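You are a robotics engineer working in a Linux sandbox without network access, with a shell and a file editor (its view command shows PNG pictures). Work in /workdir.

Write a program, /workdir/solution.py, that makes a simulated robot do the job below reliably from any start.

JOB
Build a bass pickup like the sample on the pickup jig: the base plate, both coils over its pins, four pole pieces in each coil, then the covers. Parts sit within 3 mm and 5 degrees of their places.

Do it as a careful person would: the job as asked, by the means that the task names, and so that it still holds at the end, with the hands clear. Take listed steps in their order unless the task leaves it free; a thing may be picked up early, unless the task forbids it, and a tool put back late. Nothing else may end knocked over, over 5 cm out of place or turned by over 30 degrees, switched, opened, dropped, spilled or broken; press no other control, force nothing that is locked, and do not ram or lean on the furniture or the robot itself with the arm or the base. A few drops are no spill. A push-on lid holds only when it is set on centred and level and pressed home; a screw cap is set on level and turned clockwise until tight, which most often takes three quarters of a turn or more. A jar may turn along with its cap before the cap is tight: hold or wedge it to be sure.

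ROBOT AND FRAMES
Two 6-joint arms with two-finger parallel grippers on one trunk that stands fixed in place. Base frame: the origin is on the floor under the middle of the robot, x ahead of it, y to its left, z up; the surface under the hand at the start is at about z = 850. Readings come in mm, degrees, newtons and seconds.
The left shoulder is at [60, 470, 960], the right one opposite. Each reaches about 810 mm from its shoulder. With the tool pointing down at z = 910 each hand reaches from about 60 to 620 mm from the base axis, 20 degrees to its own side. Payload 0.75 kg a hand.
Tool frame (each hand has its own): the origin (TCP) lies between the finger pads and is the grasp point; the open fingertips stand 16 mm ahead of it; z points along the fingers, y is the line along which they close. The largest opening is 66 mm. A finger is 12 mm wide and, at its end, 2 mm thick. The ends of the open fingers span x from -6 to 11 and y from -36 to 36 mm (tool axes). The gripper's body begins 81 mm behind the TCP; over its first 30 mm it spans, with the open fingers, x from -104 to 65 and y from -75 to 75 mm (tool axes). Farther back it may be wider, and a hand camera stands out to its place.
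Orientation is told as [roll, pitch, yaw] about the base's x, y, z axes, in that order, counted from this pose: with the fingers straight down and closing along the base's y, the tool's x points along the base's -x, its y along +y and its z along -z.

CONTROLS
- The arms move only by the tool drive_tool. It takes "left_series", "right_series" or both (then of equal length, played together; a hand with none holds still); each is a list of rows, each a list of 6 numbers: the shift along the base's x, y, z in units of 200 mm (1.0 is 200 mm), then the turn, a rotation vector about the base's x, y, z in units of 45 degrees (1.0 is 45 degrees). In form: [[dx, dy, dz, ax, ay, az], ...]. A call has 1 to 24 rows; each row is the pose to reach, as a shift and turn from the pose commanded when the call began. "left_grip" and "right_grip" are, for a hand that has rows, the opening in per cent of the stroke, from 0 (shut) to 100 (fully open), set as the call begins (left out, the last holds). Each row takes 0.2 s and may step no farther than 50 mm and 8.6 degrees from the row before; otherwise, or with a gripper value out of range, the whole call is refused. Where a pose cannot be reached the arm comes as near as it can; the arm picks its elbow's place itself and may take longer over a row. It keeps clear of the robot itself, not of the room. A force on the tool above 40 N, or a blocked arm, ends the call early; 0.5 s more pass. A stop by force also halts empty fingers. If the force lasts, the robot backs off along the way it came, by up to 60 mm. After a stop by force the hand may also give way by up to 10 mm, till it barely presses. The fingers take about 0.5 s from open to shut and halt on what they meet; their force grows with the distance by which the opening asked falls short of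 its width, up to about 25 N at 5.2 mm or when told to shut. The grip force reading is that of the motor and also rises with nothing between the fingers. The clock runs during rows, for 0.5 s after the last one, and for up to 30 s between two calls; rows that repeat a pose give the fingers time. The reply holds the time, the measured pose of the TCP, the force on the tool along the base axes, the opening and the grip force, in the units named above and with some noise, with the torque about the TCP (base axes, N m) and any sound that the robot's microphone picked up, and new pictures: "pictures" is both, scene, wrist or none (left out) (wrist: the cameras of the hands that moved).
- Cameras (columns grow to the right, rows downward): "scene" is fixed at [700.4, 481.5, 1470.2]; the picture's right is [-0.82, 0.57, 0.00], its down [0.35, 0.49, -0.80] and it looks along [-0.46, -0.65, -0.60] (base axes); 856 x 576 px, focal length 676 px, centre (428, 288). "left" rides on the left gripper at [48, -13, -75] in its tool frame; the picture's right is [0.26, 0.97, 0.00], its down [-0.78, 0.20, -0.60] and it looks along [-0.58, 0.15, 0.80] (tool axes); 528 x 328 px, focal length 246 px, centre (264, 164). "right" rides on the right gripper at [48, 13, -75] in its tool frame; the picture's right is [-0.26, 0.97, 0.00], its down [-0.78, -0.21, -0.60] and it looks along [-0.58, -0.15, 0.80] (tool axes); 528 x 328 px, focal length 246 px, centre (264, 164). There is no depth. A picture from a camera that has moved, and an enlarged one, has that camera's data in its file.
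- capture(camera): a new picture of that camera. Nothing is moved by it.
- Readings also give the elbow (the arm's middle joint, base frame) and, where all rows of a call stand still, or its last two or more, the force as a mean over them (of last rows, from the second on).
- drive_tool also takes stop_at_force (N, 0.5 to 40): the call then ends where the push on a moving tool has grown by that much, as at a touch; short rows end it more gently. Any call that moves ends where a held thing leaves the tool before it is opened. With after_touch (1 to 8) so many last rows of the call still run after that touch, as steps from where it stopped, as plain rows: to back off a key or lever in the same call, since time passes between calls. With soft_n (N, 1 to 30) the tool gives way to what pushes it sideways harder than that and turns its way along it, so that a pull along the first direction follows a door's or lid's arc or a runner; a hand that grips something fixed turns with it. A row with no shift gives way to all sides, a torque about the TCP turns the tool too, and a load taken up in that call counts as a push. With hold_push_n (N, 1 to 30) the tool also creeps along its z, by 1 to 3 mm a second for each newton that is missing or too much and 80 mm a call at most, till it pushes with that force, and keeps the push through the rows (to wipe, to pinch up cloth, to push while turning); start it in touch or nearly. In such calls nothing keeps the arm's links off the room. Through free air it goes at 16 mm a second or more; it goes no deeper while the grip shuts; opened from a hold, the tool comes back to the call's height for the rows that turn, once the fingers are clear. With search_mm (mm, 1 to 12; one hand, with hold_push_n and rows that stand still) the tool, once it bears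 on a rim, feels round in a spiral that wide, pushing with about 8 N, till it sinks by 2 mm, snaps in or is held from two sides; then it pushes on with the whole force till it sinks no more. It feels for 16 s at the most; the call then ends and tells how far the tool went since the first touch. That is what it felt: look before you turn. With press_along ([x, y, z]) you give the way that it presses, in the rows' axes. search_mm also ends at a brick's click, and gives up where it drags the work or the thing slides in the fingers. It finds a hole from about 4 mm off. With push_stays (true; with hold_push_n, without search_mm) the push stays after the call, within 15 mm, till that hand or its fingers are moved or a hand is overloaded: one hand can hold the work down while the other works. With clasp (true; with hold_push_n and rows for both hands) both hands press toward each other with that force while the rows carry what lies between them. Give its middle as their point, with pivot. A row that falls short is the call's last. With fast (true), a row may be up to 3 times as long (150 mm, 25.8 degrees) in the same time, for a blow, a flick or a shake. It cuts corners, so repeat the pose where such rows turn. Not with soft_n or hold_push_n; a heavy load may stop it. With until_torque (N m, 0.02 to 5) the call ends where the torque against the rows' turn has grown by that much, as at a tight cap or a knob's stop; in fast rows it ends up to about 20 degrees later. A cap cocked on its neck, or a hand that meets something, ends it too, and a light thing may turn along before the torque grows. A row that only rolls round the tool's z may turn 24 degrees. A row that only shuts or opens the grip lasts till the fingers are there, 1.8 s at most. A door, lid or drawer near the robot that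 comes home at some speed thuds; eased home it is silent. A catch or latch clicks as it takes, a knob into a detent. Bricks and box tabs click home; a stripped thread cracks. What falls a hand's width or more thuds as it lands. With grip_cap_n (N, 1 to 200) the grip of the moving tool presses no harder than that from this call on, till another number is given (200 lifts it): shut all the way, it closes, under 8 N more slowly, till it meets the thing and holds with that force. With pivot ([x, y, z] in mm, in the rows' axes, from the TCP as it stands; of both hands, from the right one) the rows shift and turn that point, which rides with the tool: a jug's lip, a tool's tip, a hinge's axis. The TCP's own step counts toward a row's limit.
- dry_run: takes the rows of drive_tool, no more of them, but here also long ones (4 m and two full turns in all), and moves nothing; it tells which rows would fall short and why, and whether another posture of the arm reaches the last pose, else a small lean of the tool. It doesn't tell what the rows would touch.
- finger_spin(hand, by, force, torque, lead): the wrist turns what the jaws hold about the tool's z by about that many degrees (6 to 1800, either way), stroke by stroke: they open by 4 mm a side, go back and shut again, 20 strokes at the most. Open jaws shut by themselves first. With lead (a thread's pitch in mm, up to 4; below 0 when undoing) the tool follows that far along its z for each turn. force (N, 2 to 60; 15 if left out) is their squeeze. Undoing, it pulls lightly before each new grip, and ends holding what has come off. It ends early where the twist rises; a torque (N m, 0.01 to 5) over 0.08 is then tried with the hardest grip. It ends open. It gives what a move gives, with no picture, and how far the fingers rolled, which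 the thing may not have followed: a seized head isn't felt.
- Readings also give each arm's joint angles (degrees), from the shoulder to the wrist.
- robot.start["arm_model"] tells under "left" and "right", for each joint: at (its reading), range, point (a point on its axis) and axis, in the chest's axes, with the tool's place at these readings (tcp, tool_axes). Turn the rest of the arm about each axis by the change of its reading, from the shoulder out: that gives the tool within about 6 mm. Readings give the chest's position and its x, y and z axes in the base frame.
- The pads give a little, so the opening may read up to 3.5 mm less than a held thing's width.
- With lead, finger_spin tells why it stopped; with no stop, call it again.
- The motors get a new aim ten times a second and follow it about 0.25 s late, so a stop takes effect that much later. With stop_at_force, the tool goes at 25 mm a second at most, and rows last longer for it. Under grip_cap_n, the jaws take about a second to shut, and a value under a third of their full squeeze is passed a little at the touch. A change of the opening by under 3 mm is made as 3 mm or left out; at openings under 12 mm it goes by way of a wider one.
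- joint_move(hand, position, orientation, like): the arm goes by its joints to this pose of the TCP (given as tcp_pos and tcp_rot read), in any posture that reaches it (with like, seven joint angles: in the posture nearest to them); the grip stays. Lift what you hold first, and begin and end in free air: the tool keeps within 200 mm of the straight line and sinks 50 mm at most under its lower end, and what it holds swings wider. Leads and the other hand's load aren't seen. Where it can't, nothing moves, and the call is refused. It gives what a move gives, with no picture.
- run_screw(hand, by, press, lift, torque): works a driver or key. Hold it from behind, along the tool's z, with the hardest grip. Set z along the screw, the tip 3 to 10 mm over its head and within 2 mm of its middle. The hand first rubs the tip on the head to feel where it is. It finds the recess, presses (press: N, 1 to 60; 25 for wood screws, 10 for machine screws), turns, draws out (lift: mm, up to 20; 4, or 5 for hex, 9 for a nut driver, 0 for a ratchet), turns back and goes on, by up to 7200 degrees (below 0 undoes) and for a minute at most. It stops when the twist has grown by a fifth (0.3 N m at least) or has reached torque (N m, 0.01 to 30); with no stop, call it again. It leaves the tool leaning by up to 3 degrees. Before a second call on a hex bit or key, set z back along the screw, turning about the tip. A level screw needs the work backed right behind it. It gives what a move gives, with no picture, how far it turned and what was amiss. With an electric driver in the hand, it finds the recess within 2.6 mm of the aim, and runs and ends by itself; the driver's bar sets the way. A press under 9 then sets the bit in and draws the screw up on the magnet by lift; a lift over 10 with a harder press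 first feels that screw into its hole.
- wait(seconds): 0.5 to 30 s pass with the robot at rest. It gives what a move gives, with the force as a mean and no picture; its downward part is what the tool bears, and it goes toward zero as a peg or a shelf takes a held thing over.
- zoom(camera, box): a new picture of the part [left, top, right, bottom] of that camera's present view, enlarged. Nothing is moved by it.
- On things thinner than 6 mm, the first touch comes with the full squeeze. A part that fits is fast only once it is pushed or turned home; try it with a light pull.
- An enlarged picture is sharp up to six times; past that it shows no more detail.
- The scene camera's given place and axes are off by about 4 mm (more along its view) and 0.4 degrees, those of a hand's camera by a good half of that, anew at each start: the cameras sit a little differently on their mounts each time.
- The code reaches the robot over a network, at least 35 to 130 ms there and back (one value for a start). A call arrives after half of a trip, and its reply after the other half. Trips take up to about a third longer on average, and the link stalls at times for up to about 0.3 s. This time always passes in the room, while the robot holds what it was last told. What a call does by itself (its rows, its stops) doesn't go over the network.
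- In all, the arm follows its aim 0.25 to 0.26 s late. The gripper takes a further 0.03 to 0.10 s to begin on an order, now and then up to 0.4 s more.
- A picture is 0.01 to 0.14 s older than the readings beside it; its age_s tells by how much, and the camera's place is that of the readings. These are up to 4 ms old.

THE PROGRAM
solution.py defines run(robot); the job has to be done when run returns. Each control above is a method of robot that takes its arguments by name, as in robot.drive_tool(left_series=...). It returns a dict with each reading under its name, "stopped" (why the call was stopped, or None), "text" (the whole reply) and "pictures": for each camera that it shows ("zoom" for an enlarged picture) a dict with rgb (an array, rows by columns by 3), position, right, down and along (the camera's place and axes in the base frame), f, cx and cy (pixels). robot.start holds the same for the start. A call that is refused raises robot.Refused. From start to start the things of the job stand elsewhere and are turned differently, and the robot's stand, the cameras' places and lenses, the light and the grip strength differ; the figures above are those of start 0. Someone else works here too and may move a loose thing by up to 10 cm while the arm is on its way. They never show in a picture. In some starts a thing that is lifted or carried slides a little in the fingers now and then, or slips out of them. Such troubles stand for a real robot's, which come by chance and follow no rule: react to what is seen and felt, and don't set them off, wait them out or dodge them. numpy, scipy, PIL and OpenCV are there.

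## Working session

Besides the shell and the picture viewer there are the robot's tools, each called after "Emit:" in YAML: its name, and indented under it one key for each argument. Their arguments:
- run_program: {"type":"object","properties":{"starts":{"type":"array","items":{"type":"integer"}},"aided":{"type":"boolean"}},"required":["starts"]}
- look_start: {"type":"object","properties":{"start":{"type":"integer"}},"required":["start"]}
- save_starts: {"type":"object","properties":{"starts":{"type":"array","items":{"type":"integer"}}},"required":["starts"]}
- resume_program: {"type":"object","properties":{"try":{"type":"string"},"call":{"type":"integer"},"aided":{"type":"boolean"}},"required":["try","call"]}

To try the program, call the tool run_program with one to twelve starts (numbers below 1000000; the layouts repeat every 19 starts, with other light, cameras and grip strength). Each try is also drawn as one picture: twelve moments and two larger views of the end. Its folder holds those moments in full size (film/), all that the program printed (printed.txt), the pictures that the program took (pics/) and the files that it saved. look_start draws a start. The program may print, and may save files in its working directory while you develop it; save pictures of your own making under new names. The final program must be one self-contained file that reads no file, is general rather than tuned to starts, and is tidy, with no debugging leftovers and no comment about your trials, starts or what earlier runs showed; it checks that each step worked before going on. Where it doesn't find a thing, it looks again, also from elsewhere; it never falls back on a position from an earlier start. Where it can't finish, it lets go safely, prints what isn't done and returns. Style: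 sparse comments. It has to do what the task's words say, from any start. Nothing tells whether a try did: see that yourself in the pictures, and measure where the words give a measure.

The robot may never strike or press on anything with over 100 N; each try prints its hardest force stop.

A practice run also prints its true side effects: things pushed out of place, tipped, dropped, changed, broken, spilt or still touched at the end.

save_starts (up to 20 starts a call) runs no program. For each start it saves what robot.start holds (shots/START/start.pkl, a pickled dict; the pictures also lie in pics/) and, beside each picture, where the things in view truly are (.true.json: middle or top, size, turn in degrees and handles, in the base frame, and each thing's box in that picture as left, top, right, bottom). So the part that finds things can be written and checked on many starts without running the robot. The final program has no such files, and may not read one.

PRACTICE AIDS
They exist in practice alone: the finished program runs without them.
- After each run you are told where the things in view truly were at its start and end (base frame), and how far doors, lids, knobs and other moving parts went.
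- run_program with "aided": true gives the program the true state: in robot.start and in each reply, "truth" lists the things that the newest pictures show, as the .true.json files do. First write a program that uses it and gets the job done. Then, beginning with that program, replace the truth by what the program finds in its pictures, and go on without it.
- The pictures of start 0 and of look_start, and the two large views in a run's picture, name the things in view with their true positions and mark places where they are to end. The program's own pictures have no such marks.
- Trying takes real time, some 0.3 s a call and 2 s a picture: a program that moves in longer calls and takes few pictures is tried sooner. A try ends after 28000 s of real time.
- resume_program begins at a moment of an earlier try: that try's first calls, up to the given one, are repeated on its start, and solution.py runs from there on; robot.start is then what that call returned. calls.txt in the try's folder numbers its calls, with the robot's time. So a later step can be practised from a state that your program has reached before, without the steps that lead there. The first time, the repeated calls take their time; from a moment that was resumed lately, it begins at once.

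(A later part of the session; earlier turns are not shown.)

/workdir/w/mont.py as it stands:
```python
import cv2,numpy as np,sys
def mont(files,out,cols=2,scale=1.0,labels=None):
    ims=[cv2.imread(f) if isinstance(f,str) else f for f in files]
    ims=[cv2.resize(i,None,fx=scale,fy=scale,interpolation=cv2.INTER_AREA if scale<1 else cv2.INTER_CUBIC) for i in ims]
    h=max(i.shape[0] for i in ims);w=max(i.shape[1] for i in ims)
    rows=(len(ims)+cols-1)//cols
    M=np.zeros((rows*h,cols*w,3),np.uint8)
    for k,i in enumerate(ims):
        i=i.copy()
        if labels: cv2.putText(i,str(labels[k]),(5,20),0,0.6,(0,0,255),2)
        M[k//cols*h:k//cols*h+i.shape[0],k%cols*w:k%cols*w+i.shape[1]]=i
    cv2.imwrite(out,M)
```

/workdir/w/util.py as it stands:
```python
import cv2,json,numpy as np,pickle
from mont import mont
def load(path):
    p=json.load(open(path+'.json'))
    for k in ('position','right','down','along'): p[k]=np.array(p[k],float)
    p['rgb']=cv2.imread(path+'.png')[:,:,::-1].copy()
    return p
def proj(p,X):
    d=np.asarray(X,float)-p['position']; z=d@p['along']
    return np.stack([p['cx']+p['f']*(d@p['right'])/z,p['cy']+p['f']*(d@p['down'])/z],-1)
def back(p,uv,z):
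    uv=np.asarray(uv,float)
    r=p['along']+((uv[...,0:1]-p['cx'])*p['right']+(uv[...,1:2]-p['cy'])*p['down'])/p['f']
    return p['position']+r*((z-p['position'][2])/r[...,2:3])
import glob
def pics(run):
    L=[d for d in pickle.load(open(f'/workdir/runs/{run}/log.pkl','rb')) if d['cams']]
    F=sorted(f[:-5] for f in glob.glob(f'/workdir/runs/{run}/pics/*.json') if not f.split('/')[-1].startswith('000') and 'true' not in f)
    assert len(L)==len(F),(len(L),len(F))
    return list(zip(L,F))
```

```bash
cd /workdir; cat w/explib.py solution.py w/cal2.py w/cal3.py
```

```text
import numpy as np, pickle, time
from scipy.spatial.transform import Rotation as Rot
R0=np.diag([-1.,1,-1])
def rv(v): return Rot.from_rotvec(v).as_matrix()
def Rz(a): return rv([0,0,np.radians(a)])
def rpy(r): return Rot.from_euler('xyz',r,degrees=True).as_matrix()@R0
def proj(p, X):
    d = np.asarray(X, float) - p['position']
    z = d @ p['along']
    return np.array([p['cx'] + p['f'] * (d @ p['right']) / z, p['cy'] + p['f'] * (d @ p['down']) / z])
SH={'left':np.array([60,470,960.]),'right':np.array([60,-470,960.])}
def orient(h,P,yaw,tilt):
    d=np.array(P)-SH[h]; d[2]=0; d/=np.linalg.norm(d)
    return rv(np.cross(d,[0,0,1])*np.radians(tilt))@Rz(yaw)@R0
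class Ex:
    def __init__(s,robot):
        s.r=robot; st=robot.start; s.log=[]
        s.P={h:np.array(st[h+'_tcp_pos']) for h in SH}
        s.R={h:R0.copy() for h in SH}
        s.T={}
        for t in st['truth']: s.T.setdefault(t['name'],[]).append(t)
        s.last=st; s.n=0
    def rec(s,tag,r,**kw):
        s.n+=1
        d={k:v for k,v in r.items() if k!='pictures'}
        d['cams']={k:{a:b for a,b in v.items() if a!='rgb'} for k,v in r.get('pictures',{}).items()}
        d.update(tag=tag,n=s.n,cmd={h:(s.P[h].copy(),s.R[h].copy()) for h in SH},**kw)
        s.log.append(d)
        if 'left_tcp_pos' in r: s.last=r
        return r
    def go(s,h,P,R=None,grip=None,pics='none',tag='',hold=1,step=40,**kw):
        R=s.R[h] if R is None else R
        d=np.array(P)-s.P[h]; w=np.degrees(Rot.from_matrix(R@s.R[h].T).as_rotvec())
        n=max(1,int(np.ceil(max(np.linalg.norm(d)/step,np.linalg.norm(w)/8))))
        if n+hold>24:
            s.go(h,s.P[h]+d/2,rv(np.radians(w/2))@s.R[h],grip,step=step,hold=0)
            return s.go(h,P,R,grip,pics,tag,hold,step,**kw)
        rows=[list(d*(i+1)/n/200)+list(w*(i+1)/n/45) for i in range(n)]
        rows+=[rows[-1]]*hold
        kw[h+'_series']=rows
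        if grip is not None: kw[h+'_grip']=grip
        r=s.r.drive_tool(pictures=pics,**kw)
        s.P[h]=np.array(P,float); s.R[h]=R
        if 'out of reach' in r['text'] or r['stopped']: print('!!',s.n+1,tag,r['stopped'],[l for l in r['text'].split('\n') if 'reach' in l])
        return s.rec(tag,r,hand=h)
    def zoom(s,cam,box,tag=''): return s.rec(tag,s.r.zoom(camera=cam,box=[int(b) for b in box]))
    def save(s): pickle.dump(s.log,open('log.pkl','wb'))
import numpy as np, pickle, time
from scipy.spatial.transform import Rotation as Rot
R0=np.diag([-1.,1,-1])
def rv(v): return Rot.from_rotvec(v).as_matrix()
def Rz(a): return rv([0,0,np.radians(a)])
def rpy(r): return Rot.from_euler('xyz',r,degrees=True).as_matrix()@R0
def proj(p, X):
    d = np.asarray(X, float) - p['position']
    z = d @ p['along']
    return np.array([p['cx'] + p['f'] * (d @ p['right']) / z, p['cy'] + p['f'] * (d @ p['down']) / z])
SH={'left':np.array([60,470,960.]),'right':np.array([60,-470,960.])}
def orient(h,P,yaw,tilt):
    d=np.array(P)-SH[h]; d[2]=0; d/=np.linalg.norm(d)
    return rv(np.cross(d,[0,0,1])*np.radians(tilt))@Rz(yaw)@R0
class Ex:
    def __init__(s,robot):
        s.r=robot; st=robot.start; s.log=[]
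        s.P={h:np.array(st[h+'_tcp_pos']) for h in SH}
        s.R={h:R0.copy() for h in SH}
        s.T={}
        for t in st['truth']: s.T.setdefault(t['name'],[]).append(t)
        s.last=st; s.n=0
    def rec(s,tag,r,**kw):
        s.n+=1
        d={k:v for k,v in r.items() if k!='pictures'}
        d['cams']={k:{a:b for a,b in v.items() if a!='rgb'} for k,v in r.get('pictures',{}).items()}
        d.update(tag=tag,n=s.n,cmd={h:(s.P[h].copy(),s.R[h].copy()) for h in SH},**kw)
        s.log.append(d)
        if 'left_tcp_pos' in r: s.last=r
        return r
    def go(s,h,P,R=None,grip=None,pics='none',tag='',hold=1,step=40,**kw):
        R=s.R[h] if R is None else R
        d=np.array(P)-s.P[h]; w=np.degrees(Rot.from_matrix(R@s.R[h].T).as_rotvec())
        n=max(1,int(np.ceil(max(np.linalg.norm(d)/step,np.linalg.norm(w)/8))))
        if n+hold>24:
            s.go(h,s.P[h]+d/2,rv(np.radians(w/2))@s.R[h],grip,step=step,hold=0)
            return s.go(h,P,R,grip,pics,tag,hold,step,**kw)
        rows=[list(d*(i+1)/n/200)+list(w*(i+1)/n/45) for i in range(n)]
        rows+=[rows[-1]]*hold
        kw[h+'_series']=rows
        if grip is not None: kw[h+'_grip']=grip
        r=s.r.drive_tool(pictures=pics,**kw)
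        s.P[h]=np.array(P,float); s.R[h]=R
        if 'out of reach' in r['text'] or r['stopped']: print('!!',s.n+1,tag,r['stopped'],[l for l in r['text'].split('\n') if 'reach' in l])
        return s.rec(tag,r,hand=h)
    def zoom(s,cam,box,tag=''): return s.rec(tag,s.r.zoom(camera=cam,box=[int(b) for b in box]))
    def save(s): pickle.dump(s.log,open('log.pkl','wb'))
UP=np.hypot(300,60); BEND=np.arctan2(60,300)
def Rx(a): c,s=np.cos(a),np.sin(a); return np.array([[1,0,0],[0,c,-s],[0,s,c]])
def Ry(a): c,s=np.cos(a),np.sin(a); return np.array([[c,0,s],[0,1,0],[-s,0,c]])
def Rz_(a): c,s=np.cos(a),np.sin(a); return np.array([[c,-s,0],[s,c,0],[0,0,1]])
# q: heading, shoulder, elbow, forearm roll, wrist pitch, wrist roll
def fk(h,q,full=False):
    A=Rz_(q[0]); B=A@Ry(q[1]); el=SH[h]+B@[60,0,300.]
    C=B@Ry(q[2]); w=el+C@[0,0,300.]
    D=C@Rz_(q[3]); E=D@Ry(q[4]); F=E@Rz_(q[5])
    P=w+F[:,2]*199.7
    if full: return P,F,np.array([SH[h],SH[h],el,w,w,w]),np.array([A[:,2],A[:,1],A[:,1],C[:,2],D[:,1],F[:,2]])
    return P,F
def ik(h,P,R):
    w=P-R[:,2]*199.7-SH[h]
    q0=np.arctan2(w[1],w[0]); r=np.hypot(w[0],w[1]); d=np.linalg.norm(w)
    a=np.arccos(np.clip((UP**2+d*d-300**2)/(2*UP*d),-1,1)); b=np.arccos(np.clip((d*d-UP**2-300**2)/(2*UP*300),-1,1))
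    q1=np.arctan2(r,w[2])-a-BEND; q2=b+BEND
    M=(Rz_(q0)@Ry(q1+q2)).T@R
    q3=np.arctan2(M[1,2],M[0,2]); q4=np.arccos(M[2,2]); q5=np.arctan2(M[2,1],-M[2,0])
    return np.array([q0,q1,q2,q3,q4,q5])
def run(robot):
    e=Ex(robot); T=e.T; h='right'
    sam=np.array(T['sample pickup'][0]['centre'])
    jig=np.array([sam[0]-128,sam[1],868])
    rng=np.random.default_rng(2)
    def jm(P,R,tag):
        o=list(Rot.from_matrix(R@R0.T).as_euler('xyz',degrees=True))
        q=np.degrees(ik(h,P,R))
        try: r=robot.joint_move(hand=h,position=[float(v) for v in P],orientation=o,like=[q[0],q[1],0,q[2],q[3],q[4],q[5]])
        except robot.Refused as ex:
            print('refused',tag,P,ex); return
        e.P[h],e.R[h]=np.array(P,float),R
        return e.rec(tag,r)
    P=jig+[0,0,75]; R=orient(h,P,90,10)
    r=jm(P,R,'first'); print(r['t'],r[h+'_tcp_pos'],r[h+'_tcp_rot'],P)
    q0=ik(h,P,R)
    band=np.radians([.2,.7,.45,.2,.2,.15])
    for i in range(90):
        q=ik(h,np.array(e.last[h+'_tcp_pos']),rpy(e.last[h+'_tcp_rot']))
        s=np.where(rng.uniform(-1,1,6)>(q-q0)/np.radians(1.0),1,-1)
        qc=q+s*(band*0.7+np.radians(rng.uniform(0,1,6)**1.5*1.0))-np.radians([0,.1,0,0,.2,0])
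        jm(*fk(h,qc),'s0')
    print(e.last['t'])
    t=min(T['pickup coil'],key=lambda t:np.linalg.norm(np.array(t['centre'])-SH[h]))
    c=np.array(t['centre']); R=Rz((t['yaw']+60)%180-60)@R0
    for z in (960,910,890,880,875,870,866,880):
        r=jm([c[0],c[1],z],R,'coil')
        if r: print(z,r['t'],r[h+'_tcp_pos'],r[h+'_force'],r['stopped'])
    r=robot.drive_tool(right_series=[[0]*6],right_grip=0,pictures='wrist'); print(r['t'],r[h+'_tcp_pos'],r[h+'_grip_width'],r[h+'_grip_force'])
    for z in (884,900,884,880,876):
        r=jm([c[0],c[1],z],R,'coil')
        if r: print(z,r['t'],r[h+'_tcp_pos'],r[h+'_force'],r['stopped'],r[h+'_grip_width'])
        if z==900: robot.capture(camera=h)
    e.save()
from vis0 import *
from util import *
import dims
np.set_printoptions(precision=2,suppress=True,linewidth=200)
E=dims.jig(190,85,12,40.2,17,80,22,20,73,26,4,73,17,2,27.2)
out={}
for run,jp in (('003_start0',(383,-250)),('003_start3',(333,-200))):
    Tw=flat(*jp,850,90); ims=[]; res=[]
    P=pics(run); PP=[load(f) for d,f in P]
    mx=np.percentile([p['rgb'].max(2) for p in PP],60,axis=0)
    mask=cv2.dilate((mx<75).astype(np.uint8),np.ones((7,7)))>0
    for (d,f),p in zip(P,PP):
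        C=campose(p)
        sc,T=search(p,C,Tw,E[::2],24,np.arange(-3,3.1,1.5),1.5,mask)
        best=None
        for a in (-2,0,2):
          for b in (-2,0,2):
            M,r,idx=fit(p,inv(C)@T@pose(rv(np.radians([a,b,0]))),E,(6,5,4,3,3),prior=[30,30,30,.3,.3,.3],mask=mask)
            sc=np.sum(np.abs(r)<0.4)
            if best is None or sc>best[0]: best=(sc,M,r,idx)
        sc,M,r,idx=best
        Ct=Tw@inv(M)
        print(f[-9:-6],sc,len(idx),np.median(np.abs(r)).round(2),Ct[:3,3]-C[:3,3],np.degrees(Rot.from_matrix(Ct[:3,:3]@C[:3,:3].T).as_rotvec()))
        ims.append(draw(p,M,E,2,mask=mask)); res.append((d,C,M,sc/len(idx)))
    out[run]=(Tw,res)
    mont(ims[:4],run+'.png',2)
pickle.dump(out,open('cal2.pkl','wb'))
from vis0 import *
from kin import fk,ik,rpy,SH
import pickle
from scipy.optimize import least_squares
np.set_printoptions(precision=2,suppress=True,linewidth=200)
out=pickle.load(open('cal2.pkl','rb'))
h='right'
def grav(q):
    P,F,pts,ax=fk(h,q,True)
    ms=[(0.8,1,pts[1]+0.7*(pts[2]-pts[1])),(0.75,2,pts[2]+0.6*(pts[3]-pts[2])),(0.9,5,pts[3]+F[:,2]*85-F[:,0]*12)]
    t=np.zeros(6)
    for m,k,c in ms:
        for j in range(k+1): t[j]+=np.cross((c-pts[j])/1000,[0,0,-9.81*m])@ax[j]
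    return t
for run,(Tw,res) in out.items():
    D=[]
    for d,C,M,fr in res:
        Tt=pose(rpy(d[h+'_tcp_rot']),d[h+'_tcp_pos'])
        D.append((inv(Tt)@C,C,M,fr,d))
    X=pose(Rot.from_matrix([x[0][:3,:3] for x in D]).mean().as_matrix(),np.mean([x[0][:3,3] for x in D],0))
    print(X.round(4).tolist())
    Q=[];
    for _,C,M,fr,d in D:
        Tt=C@inv(X); q=ik(h,Tt[:3,3],Tt[:3,:3]); Q.append((q,grav(q),M,ik(h,*d['cmd'][h])))
    def res_(y,flex,ret=False):
        o=[];
        for q,g,M,qc in Q:
            qq=q+y[:6]+flex*(y[6:12]*g)
            if flex>1: qq=qq+y[21:27]*np.tanh(g/0.05)
            P,F=fk(h,qq); Ct=pose(F,P)@X@twist(y[12:18])
            Dd=inv(Tw@flat(y[18],y[19],0,y[20]))@Ct@M
            o.append(np.r_[Dd[:3,3],np.degrees(Rot.from_matrix(Dd[:3,:3]).as_rotvec())*2])
        if ret: return np.array(o)
        return np.r_[np.ravel(o),y[:6]/0.05*.5,y[6:12]/0.02*.5,y[12:15]/2*.5,y[15:18]/0.004*.5,y[18:21]/[2,.1,.02]*.5,y[21:]/0.02*.5]
    for flex in (0,1,2):
        s=least_squares(res_,np.zeros(27),args=(flex,),loss='cauchy',f_scale=0.7,x_scale='jac')
        y=s.x; r=res_(y,flex,True)
        print(flex,'off',np.degrees(y[:6]),'flex',np.degrees(y[6:12])*flex,'cam',y[12:15],np.degrees(y[15:18]),y[18:21],np.degrees(y[21:]),'\n   med',np.median(np.abs(r),0)*1.48/[1,1,1,2,2,2])
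    print((r/[1,1,1,2,2,2])[:12]); print(np.array([q[1] for q in Q]).std(0),np.array([q[1] for q in Q]).mean(0))
```

View /workdir/start0/pics/000_scene.png

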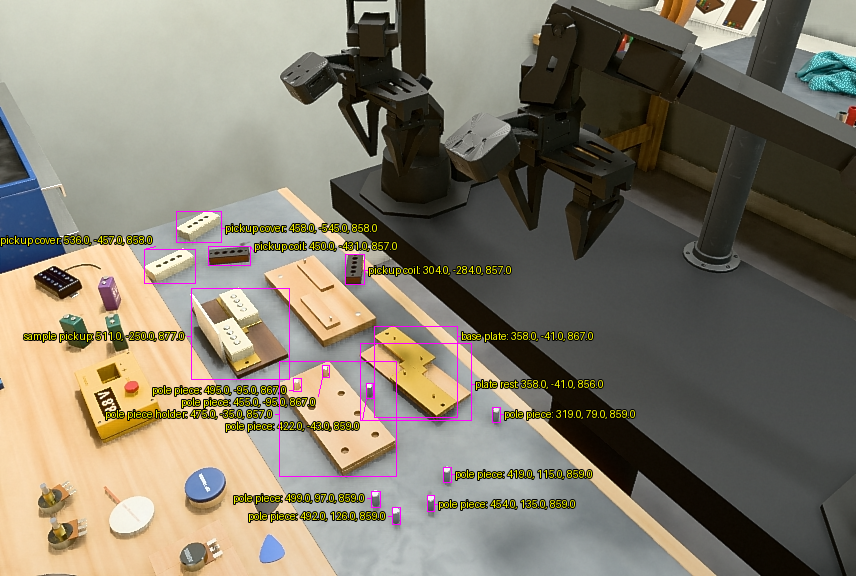

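```bash
cd /workdir/w; python3 -c "
from mont import mont
mont([f'../shots/{i}/pics/000_scene.png' for i in range(0,9)],'m0.png',3,0.75,labels=list(range(9)))
mont([f'../shots/{i}/pics/000_scene.png' for i in range(9,19)],'m1.png',3,0.75,labels=list(range(9,19)))
"
```

```text
(no output)
```

View /workdir/w/m0.png

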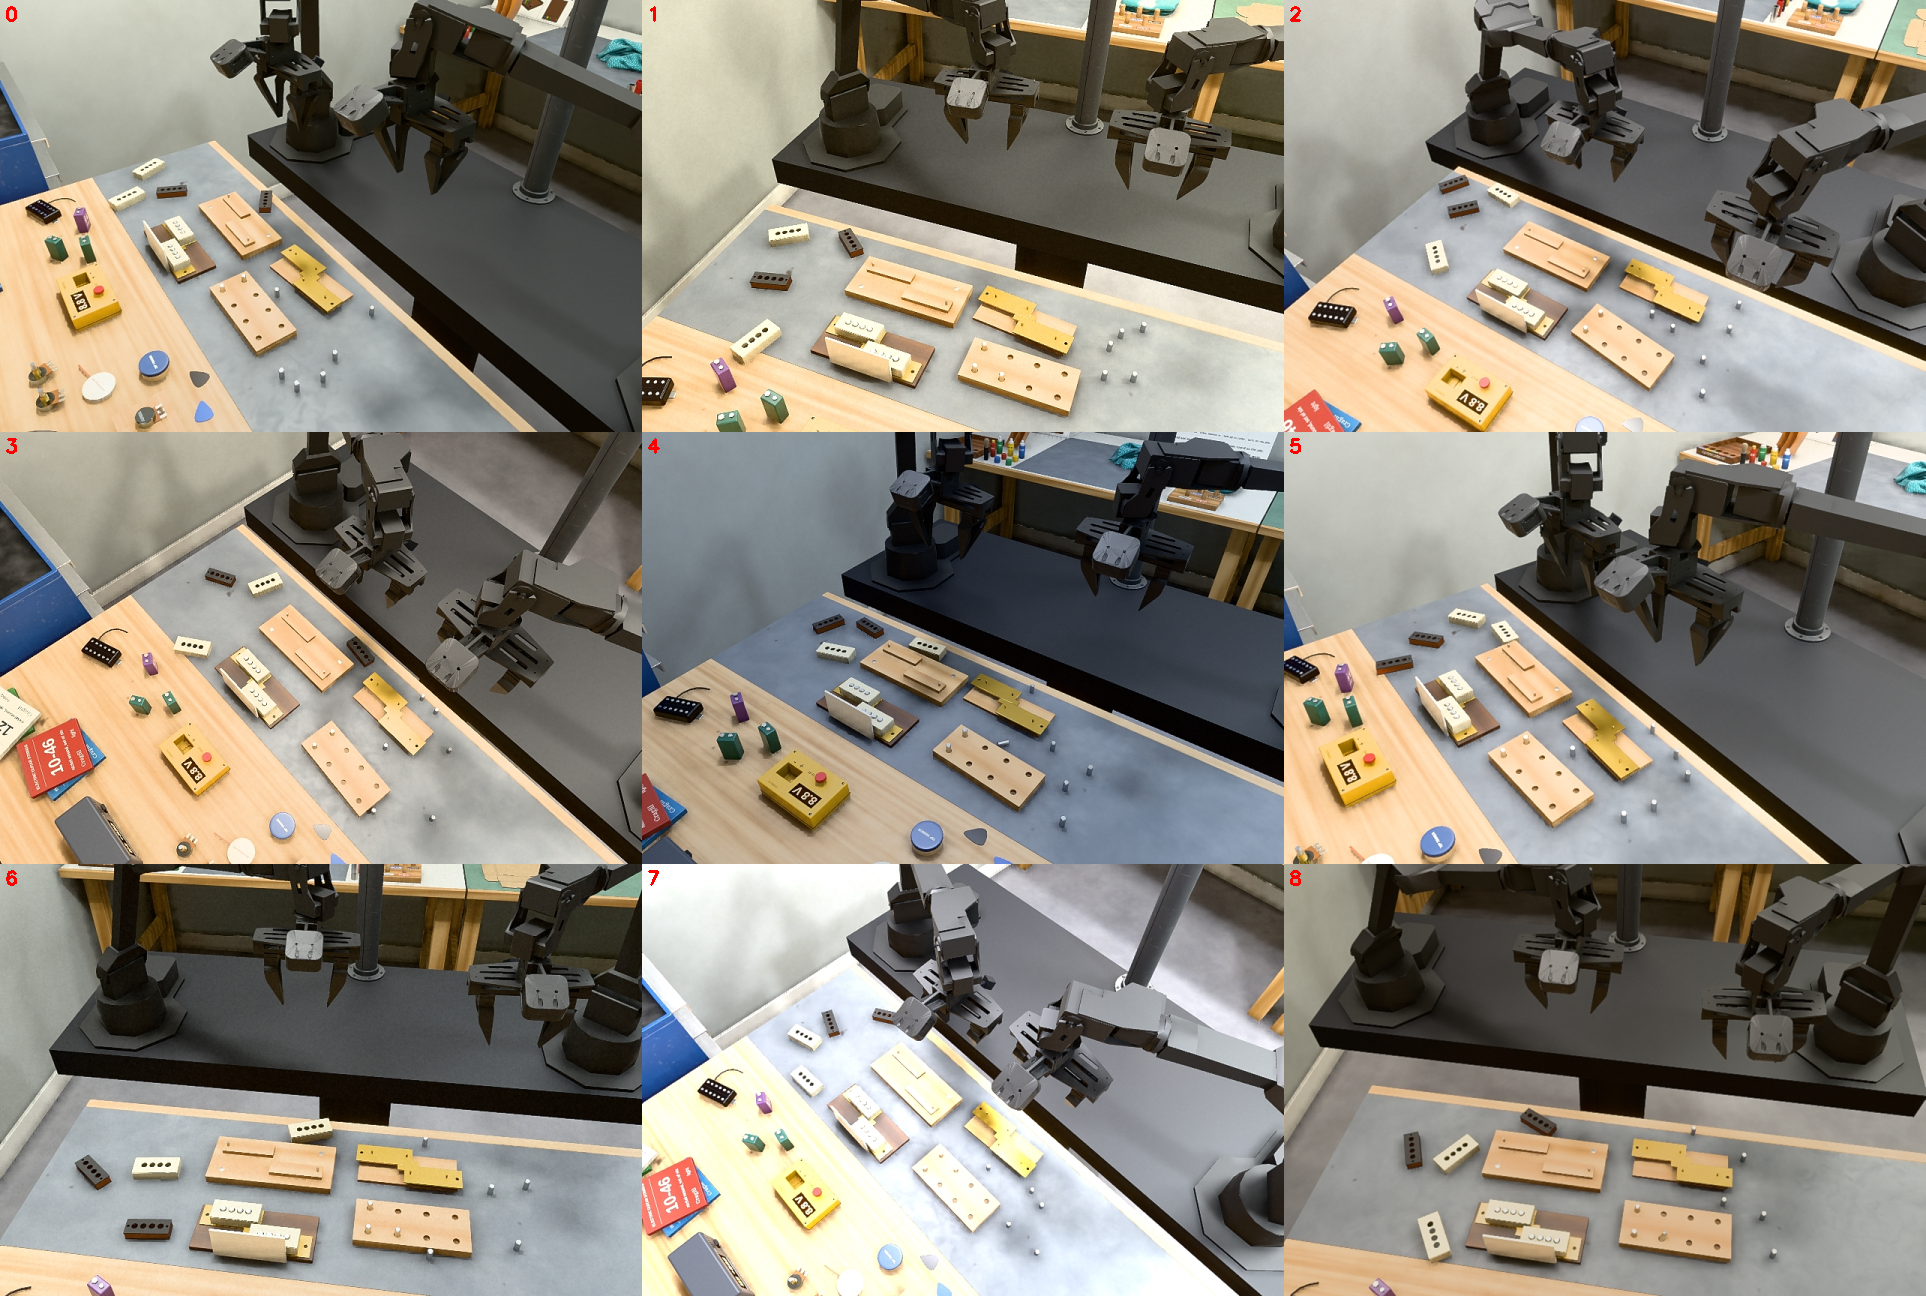

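View /workdir/w/m1.png

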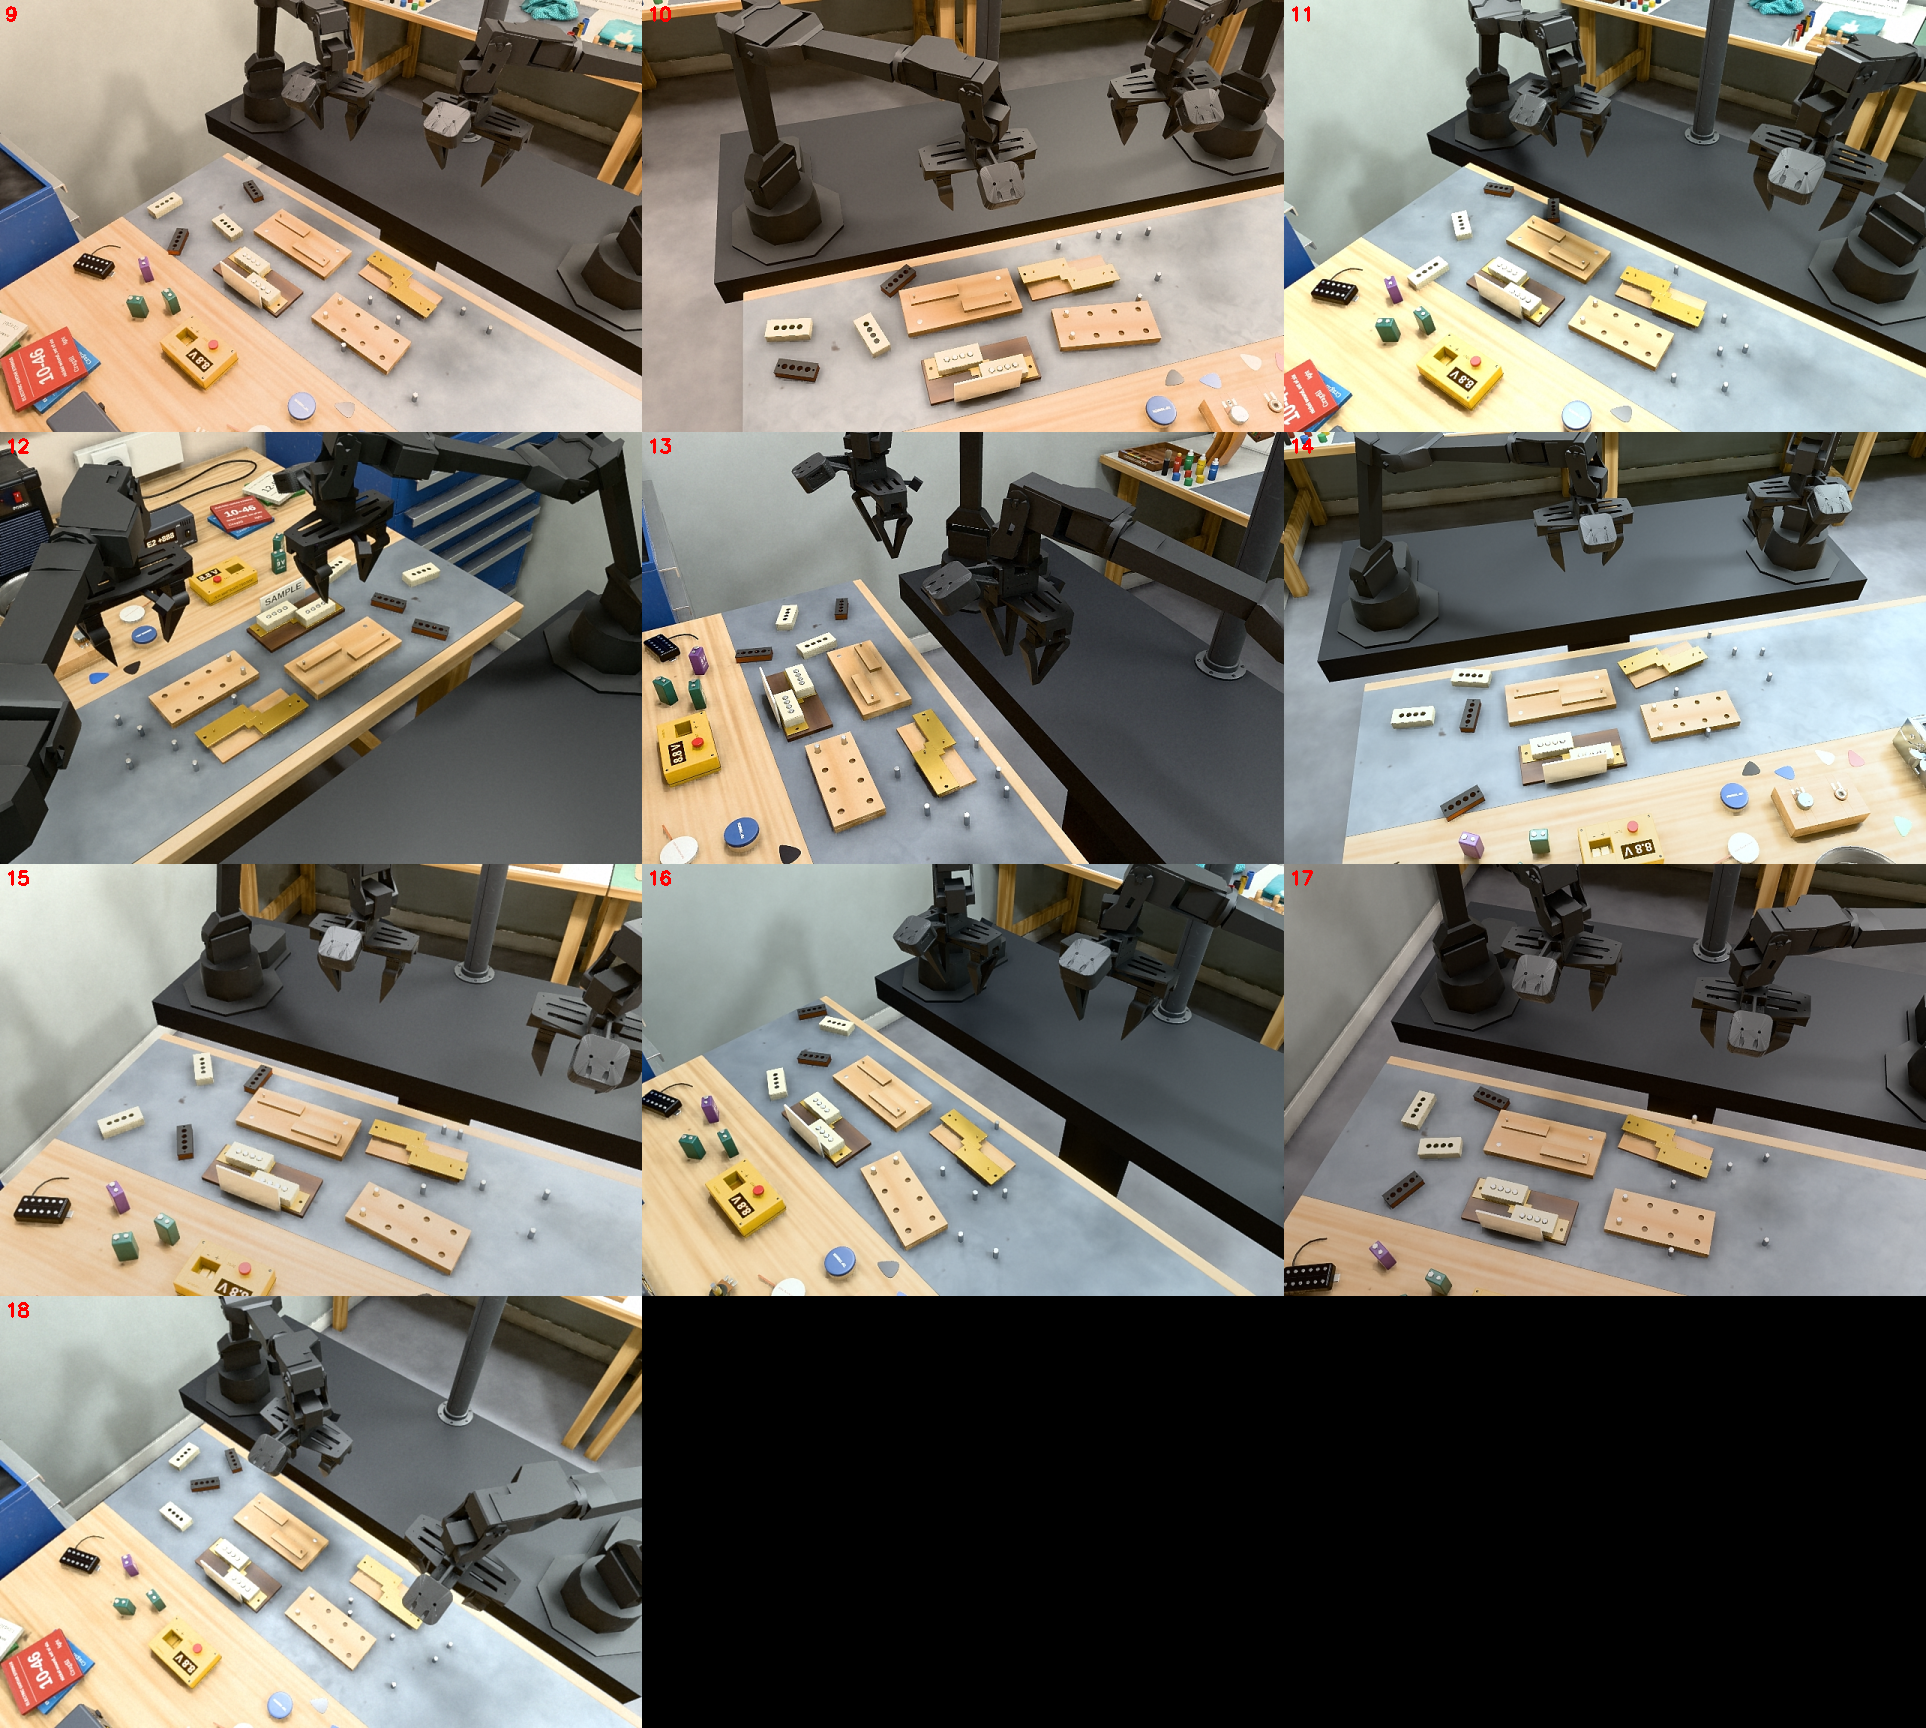

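```bash
cd /workdir/w; python3 -c "
import json,numpy as np
for i in range(19):
    T={}
    for c in ('scene','left','right'):
        for t in json.load(open(f'../shots/{i}/pics/000_{c}.true.json'))['things']:
            T[(t['name'],tuple(np.round(t['centre']).astype(int)))]=t
    def s(n,yaw=True): return ' '.join('(%d,%d%s)'%(k[1][0],k[1][1],',%d'%t['yaw'] if yaw else '' if k[1][2]<862 else 'h') for k,t in T.items() if k[0]==n)
    print(i,'S',s('sample pickup'),'P',s('base plate'),'H',s('pole piece holder'),'C',s('pickup coil'),'V',s('pickup cover'),'\n    ',s('pole piece',False))
"
```

```text
0 S (511,-250,-90) P (358,-41,-83) H (475,-35,-90) C (304,-284,56) (450,-431,-26) V (458,-545,-158) (536,-457,-167) 
     (419,115) (499,97) (422,-43) (455,-95h) (319,79) (454,135) (492,126) (495,-95h)
1 S (561,-150,-90) P (428,43,-97) H (525,65,-90) C (369,-295,-129) (499,-371,-76) V (393,-408,127) (611,-318,163) 
     (471,217) (431,175) (401,187) (505,5h) (376,216) (484,178) (545,45h) (545,5h)
2 S (461,-100,-90) P (310,115,-90) H (442,101,-99) C (328,-339,-41) (279,-409,-30) V (453,-294,53) (254,-290,-98) 
     (365,119) (328,245) (455,248) (413,45h) (274,242) (402,228) (373,161) (453,39h)
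3 S (461,-200,-90) P (310,15,-90) H (446,28,-94) C (262,-119,-98) (355,-452,117) V (501,-349,126) (297,-370,164) 
     (249,67) (288,132) (399,189) (421,-31h) (463,114) (368,51) (247,31) (461,-34h)
4 S (511,-200,-90) P (362,-10,-91) H (491,30,-94) C (328,-362,83) (368,-441,161) V (429,-356,108) (318,-219,-82) 
     (304,5) (414,161) (460,144) (466,-28h) (404,95) (516,166) (438,25) (506,-31h)
5 S (461,-200,-90) P (312,11,-90) H (431,11,-87) C (499,-371,-18) (422,-410,128) V (328,-428,121) (295,-331,-97) 
     (250,101) (267,142) (242,40) (414,-50h) (338,151) (368,4) (381,141) (454,-48h)
6 S (561,-100,-90) P (418,108,-91) H (525,115,-90) C (575,-249,97) (486,-369,54) V (357,-52,111) (467,-274,98) 
     (360,134) (445,230) (568,139) (505,55h) (538,257) (429,283) (545,95h) (545,55h)
7 S (461,-150,-90) P (295,61,-86) H (425,65,-90) C (270,-321,-60) (371,-393,-112) V (493,-307,-87) (434,-400,105) 
     (356,81) (405,246) (405,45h) (405,5h) (406,180) (331,167) (339,198) (445,5h)
8 S (561,-50,-90) P (410,165,-90) H (525,165,-90) C (363,-80,63) (449,-270,-155) V (590,-182,-146) (446,-196,145) 
     (543,147h) (382,264) (541,305) (505,105h) (483,292) (468,233) (341,181) (545,105h)
9 S (511,-50,-90) P (347,160,-92) H (475,165,-90) C (337,-239,-110) (544,-242,-146) V (495,-349,-2) (453,-195,83) 
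     (415,203) (326,280) (331,333) (455,105h) (519,164) (413,141) (516,301) (495,105h)
10 S (461,-200,-90) P (331,-8,-90) H (437,13,-99) C (268,-291,-56) (393,-469,-112) V (362,-350,-162) (320,-476,79) 
     (271,115) (405,88) (372,140) (409,-43h) (275,172) (259,81) (264,1) (448,-49h)
11 S (461,-50,-90) P (332,174,-84) H (431,153,-86) C (254,-123,38) (265,-265,109) V (518,-208,172) (393,-249,-126) 
     (459,266) (430,337) (377,306) (415,92h) (350,337) (261,167) (315,286) (454,94h)
12 S (461,-100,-90) P (318,100,-90) H (425,115,-90) C (384,-257,-155) (284,-259,-153) V (403,-365,-101) (525,-250,100) 
     (372,96) (355,211) (451,250) (405,55h) (411,235) (306,208) (368,276) (445,55h)
13 S (511,-250,-90) P (360,-35,-90) H (496,-51,-92) C (544,-409,160) (352,-486,69) V (435,-381,10) (458,-504,-115) 
     (298,46) (415,57) (425,-22) (473,-110h) (376,95) (296,-20) (306,81) (513,-112h)
14 S (511,-150,-90) P (346,55,-75) H (475,65,-90) C (393,-309,-14) (558,-328,113) V (307,-304,74) (376,-406,84) 
     (425,238) (349,199) (294,168) (455,5h) (362,252) (421,57) (518,83) (495,5h)
15 S (511,-150,-90) P (365,46,-88) H (500,75,-98) C (497,-297,35) (320,-261,179) V (337,-365,-143) (505,-416,-36) 
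     (304,99) (432,77) (305,73) (473,18h) (390,155) (443,236) (368,244) (512,13h)
16 S (561,-250,-90) P (412,-36,-92) H (558,-43,-104) C (470,-418,-56) (385,-557,-25) V (377,-473,114) (562,-405,64) 
     (527,124) (482,-33) (443,66) (525,-96h) (544,70) (478,36) (346,-38) (564,-106h)
17 S (511,-200,-90) P (341,-2,-98) H (475,15,-90) C (524,-392,151) (323,-322,-102) V (377,-436,-2) (439,-367,107) 
     (321,163) (353,106) (407,23) (455,-45h) (276,35) (467,175) (518,40) (495,-45h)
18 S (461,-100,-90) P (304,154,-90) H (431,108,-91) C (352,-307,-41) (264,-307,61) V (449,-292,90) (328,-401,6) 
     (374,208) (367,108) (321,296) (410,49h) (360,289) (443,258) (388,122) (450,48h)
```

```bash
cd /workdir/w; python3 -c "
from util import *
P=pics('004_start10')
print([(i,d['tag'],f.split('/')[-1],d.get('right_grip_width')) for i,(d,f) in enumerate(P)])
import glob
print(glob.glob('../runs/007_start0/pics/*'))
"
```

```text
[(0, 'scene', '003_scene', None), (1, 'jig', '004_zoom', None), (2, 'plate', '005_zoom', None), (3, 'sample', '006_zoom', None), (4, 'holder', '007_zoom', None), (5, 'pickup coil', '008_zoom', None), (6, 'pickup coil', '009_zoom', None), (7, 'pickup cover', '010_zoom', None), (8, 'pickup cover', '011_zoom', None), (9, 'pickup coil', '013_right', 66.1), (10, 'pickup coil', '014_zoom', None), (11, 'pickup coil', '015_right', 66.1), (12, 'pickup coil', '017_zoom', None), (13, 'pickup cover', '021_right', 66.1), (14, 'pickup cover', '022_zoom', None), (15, 'pickup cover', '023_right', 66.1), (16, 'pickup cover', '024_zoom', None), (17, 'finger', '028_right', 66.1), (18, 'finger', '029_zoom', None), (19, 'finger', '030_right', 46.1), (20, 'finger', '031_zoom', None), (21, 'finger', '032_right', 29.9), (22, 'finger', '034_zoom', None), (23, 'finger', '035_right', 17.1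), (24, 'finger', '036_zoom', None), (25, 'finger', '037_right', 8.1), (26, 'finger', '038_zoom', None), (27, 'finger', '039_right', 0.0), (28, 'finger', '041_zoom', None), (29, 'fing', '043_zoom', None), (30, 'fing', '046_zoom', None), (31, 'fing', '048_zoom', None), (32, 'plate', '052_left', 13.0), (33, 'plate', '053_zoom', None), (34, 'plate', '055_left', 13.0), (35, 'plate', '056_zoom', None), (36, 'pole', '059_left', 13.0), (37, 'pole', '060_zoom', None)]
['../runs/007_start0/pics/000_scene.png', '../runs/007_start0/pics/000_left.json', '../runs/007_start0/pics/000_left.png', '../runs/007_start0/pics/000_scene.json', '../runs/007_start0/pics/000_right.png', '../runs/007_start0/pics/116_right.png', '../runs/007_start0/pics/120_right.json', '../runs/007_start0/pics/116_right.json', '../runs/007_start0/pics/120_right.png', '../runs/007_start0/pics/000_right.json']
```

```bash
cd /workdir/w; python3 -c "
from util import *
P=pics('004_start10')
def g(f):
    i=cv2.imread(f+'.png'); return (255*(i/255.)**0.6).astype(np.uint8)
mont([g(P[i][1]) for i in (17,21,25,18,22,26,35,36,37)]+[g('../runs/007_start0/pics/116_right'),g('../runs/007_start0/pics/120_right'),g(P[28][1])],'m0.png',3,1.2)
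"
```

```text
(no output)
```

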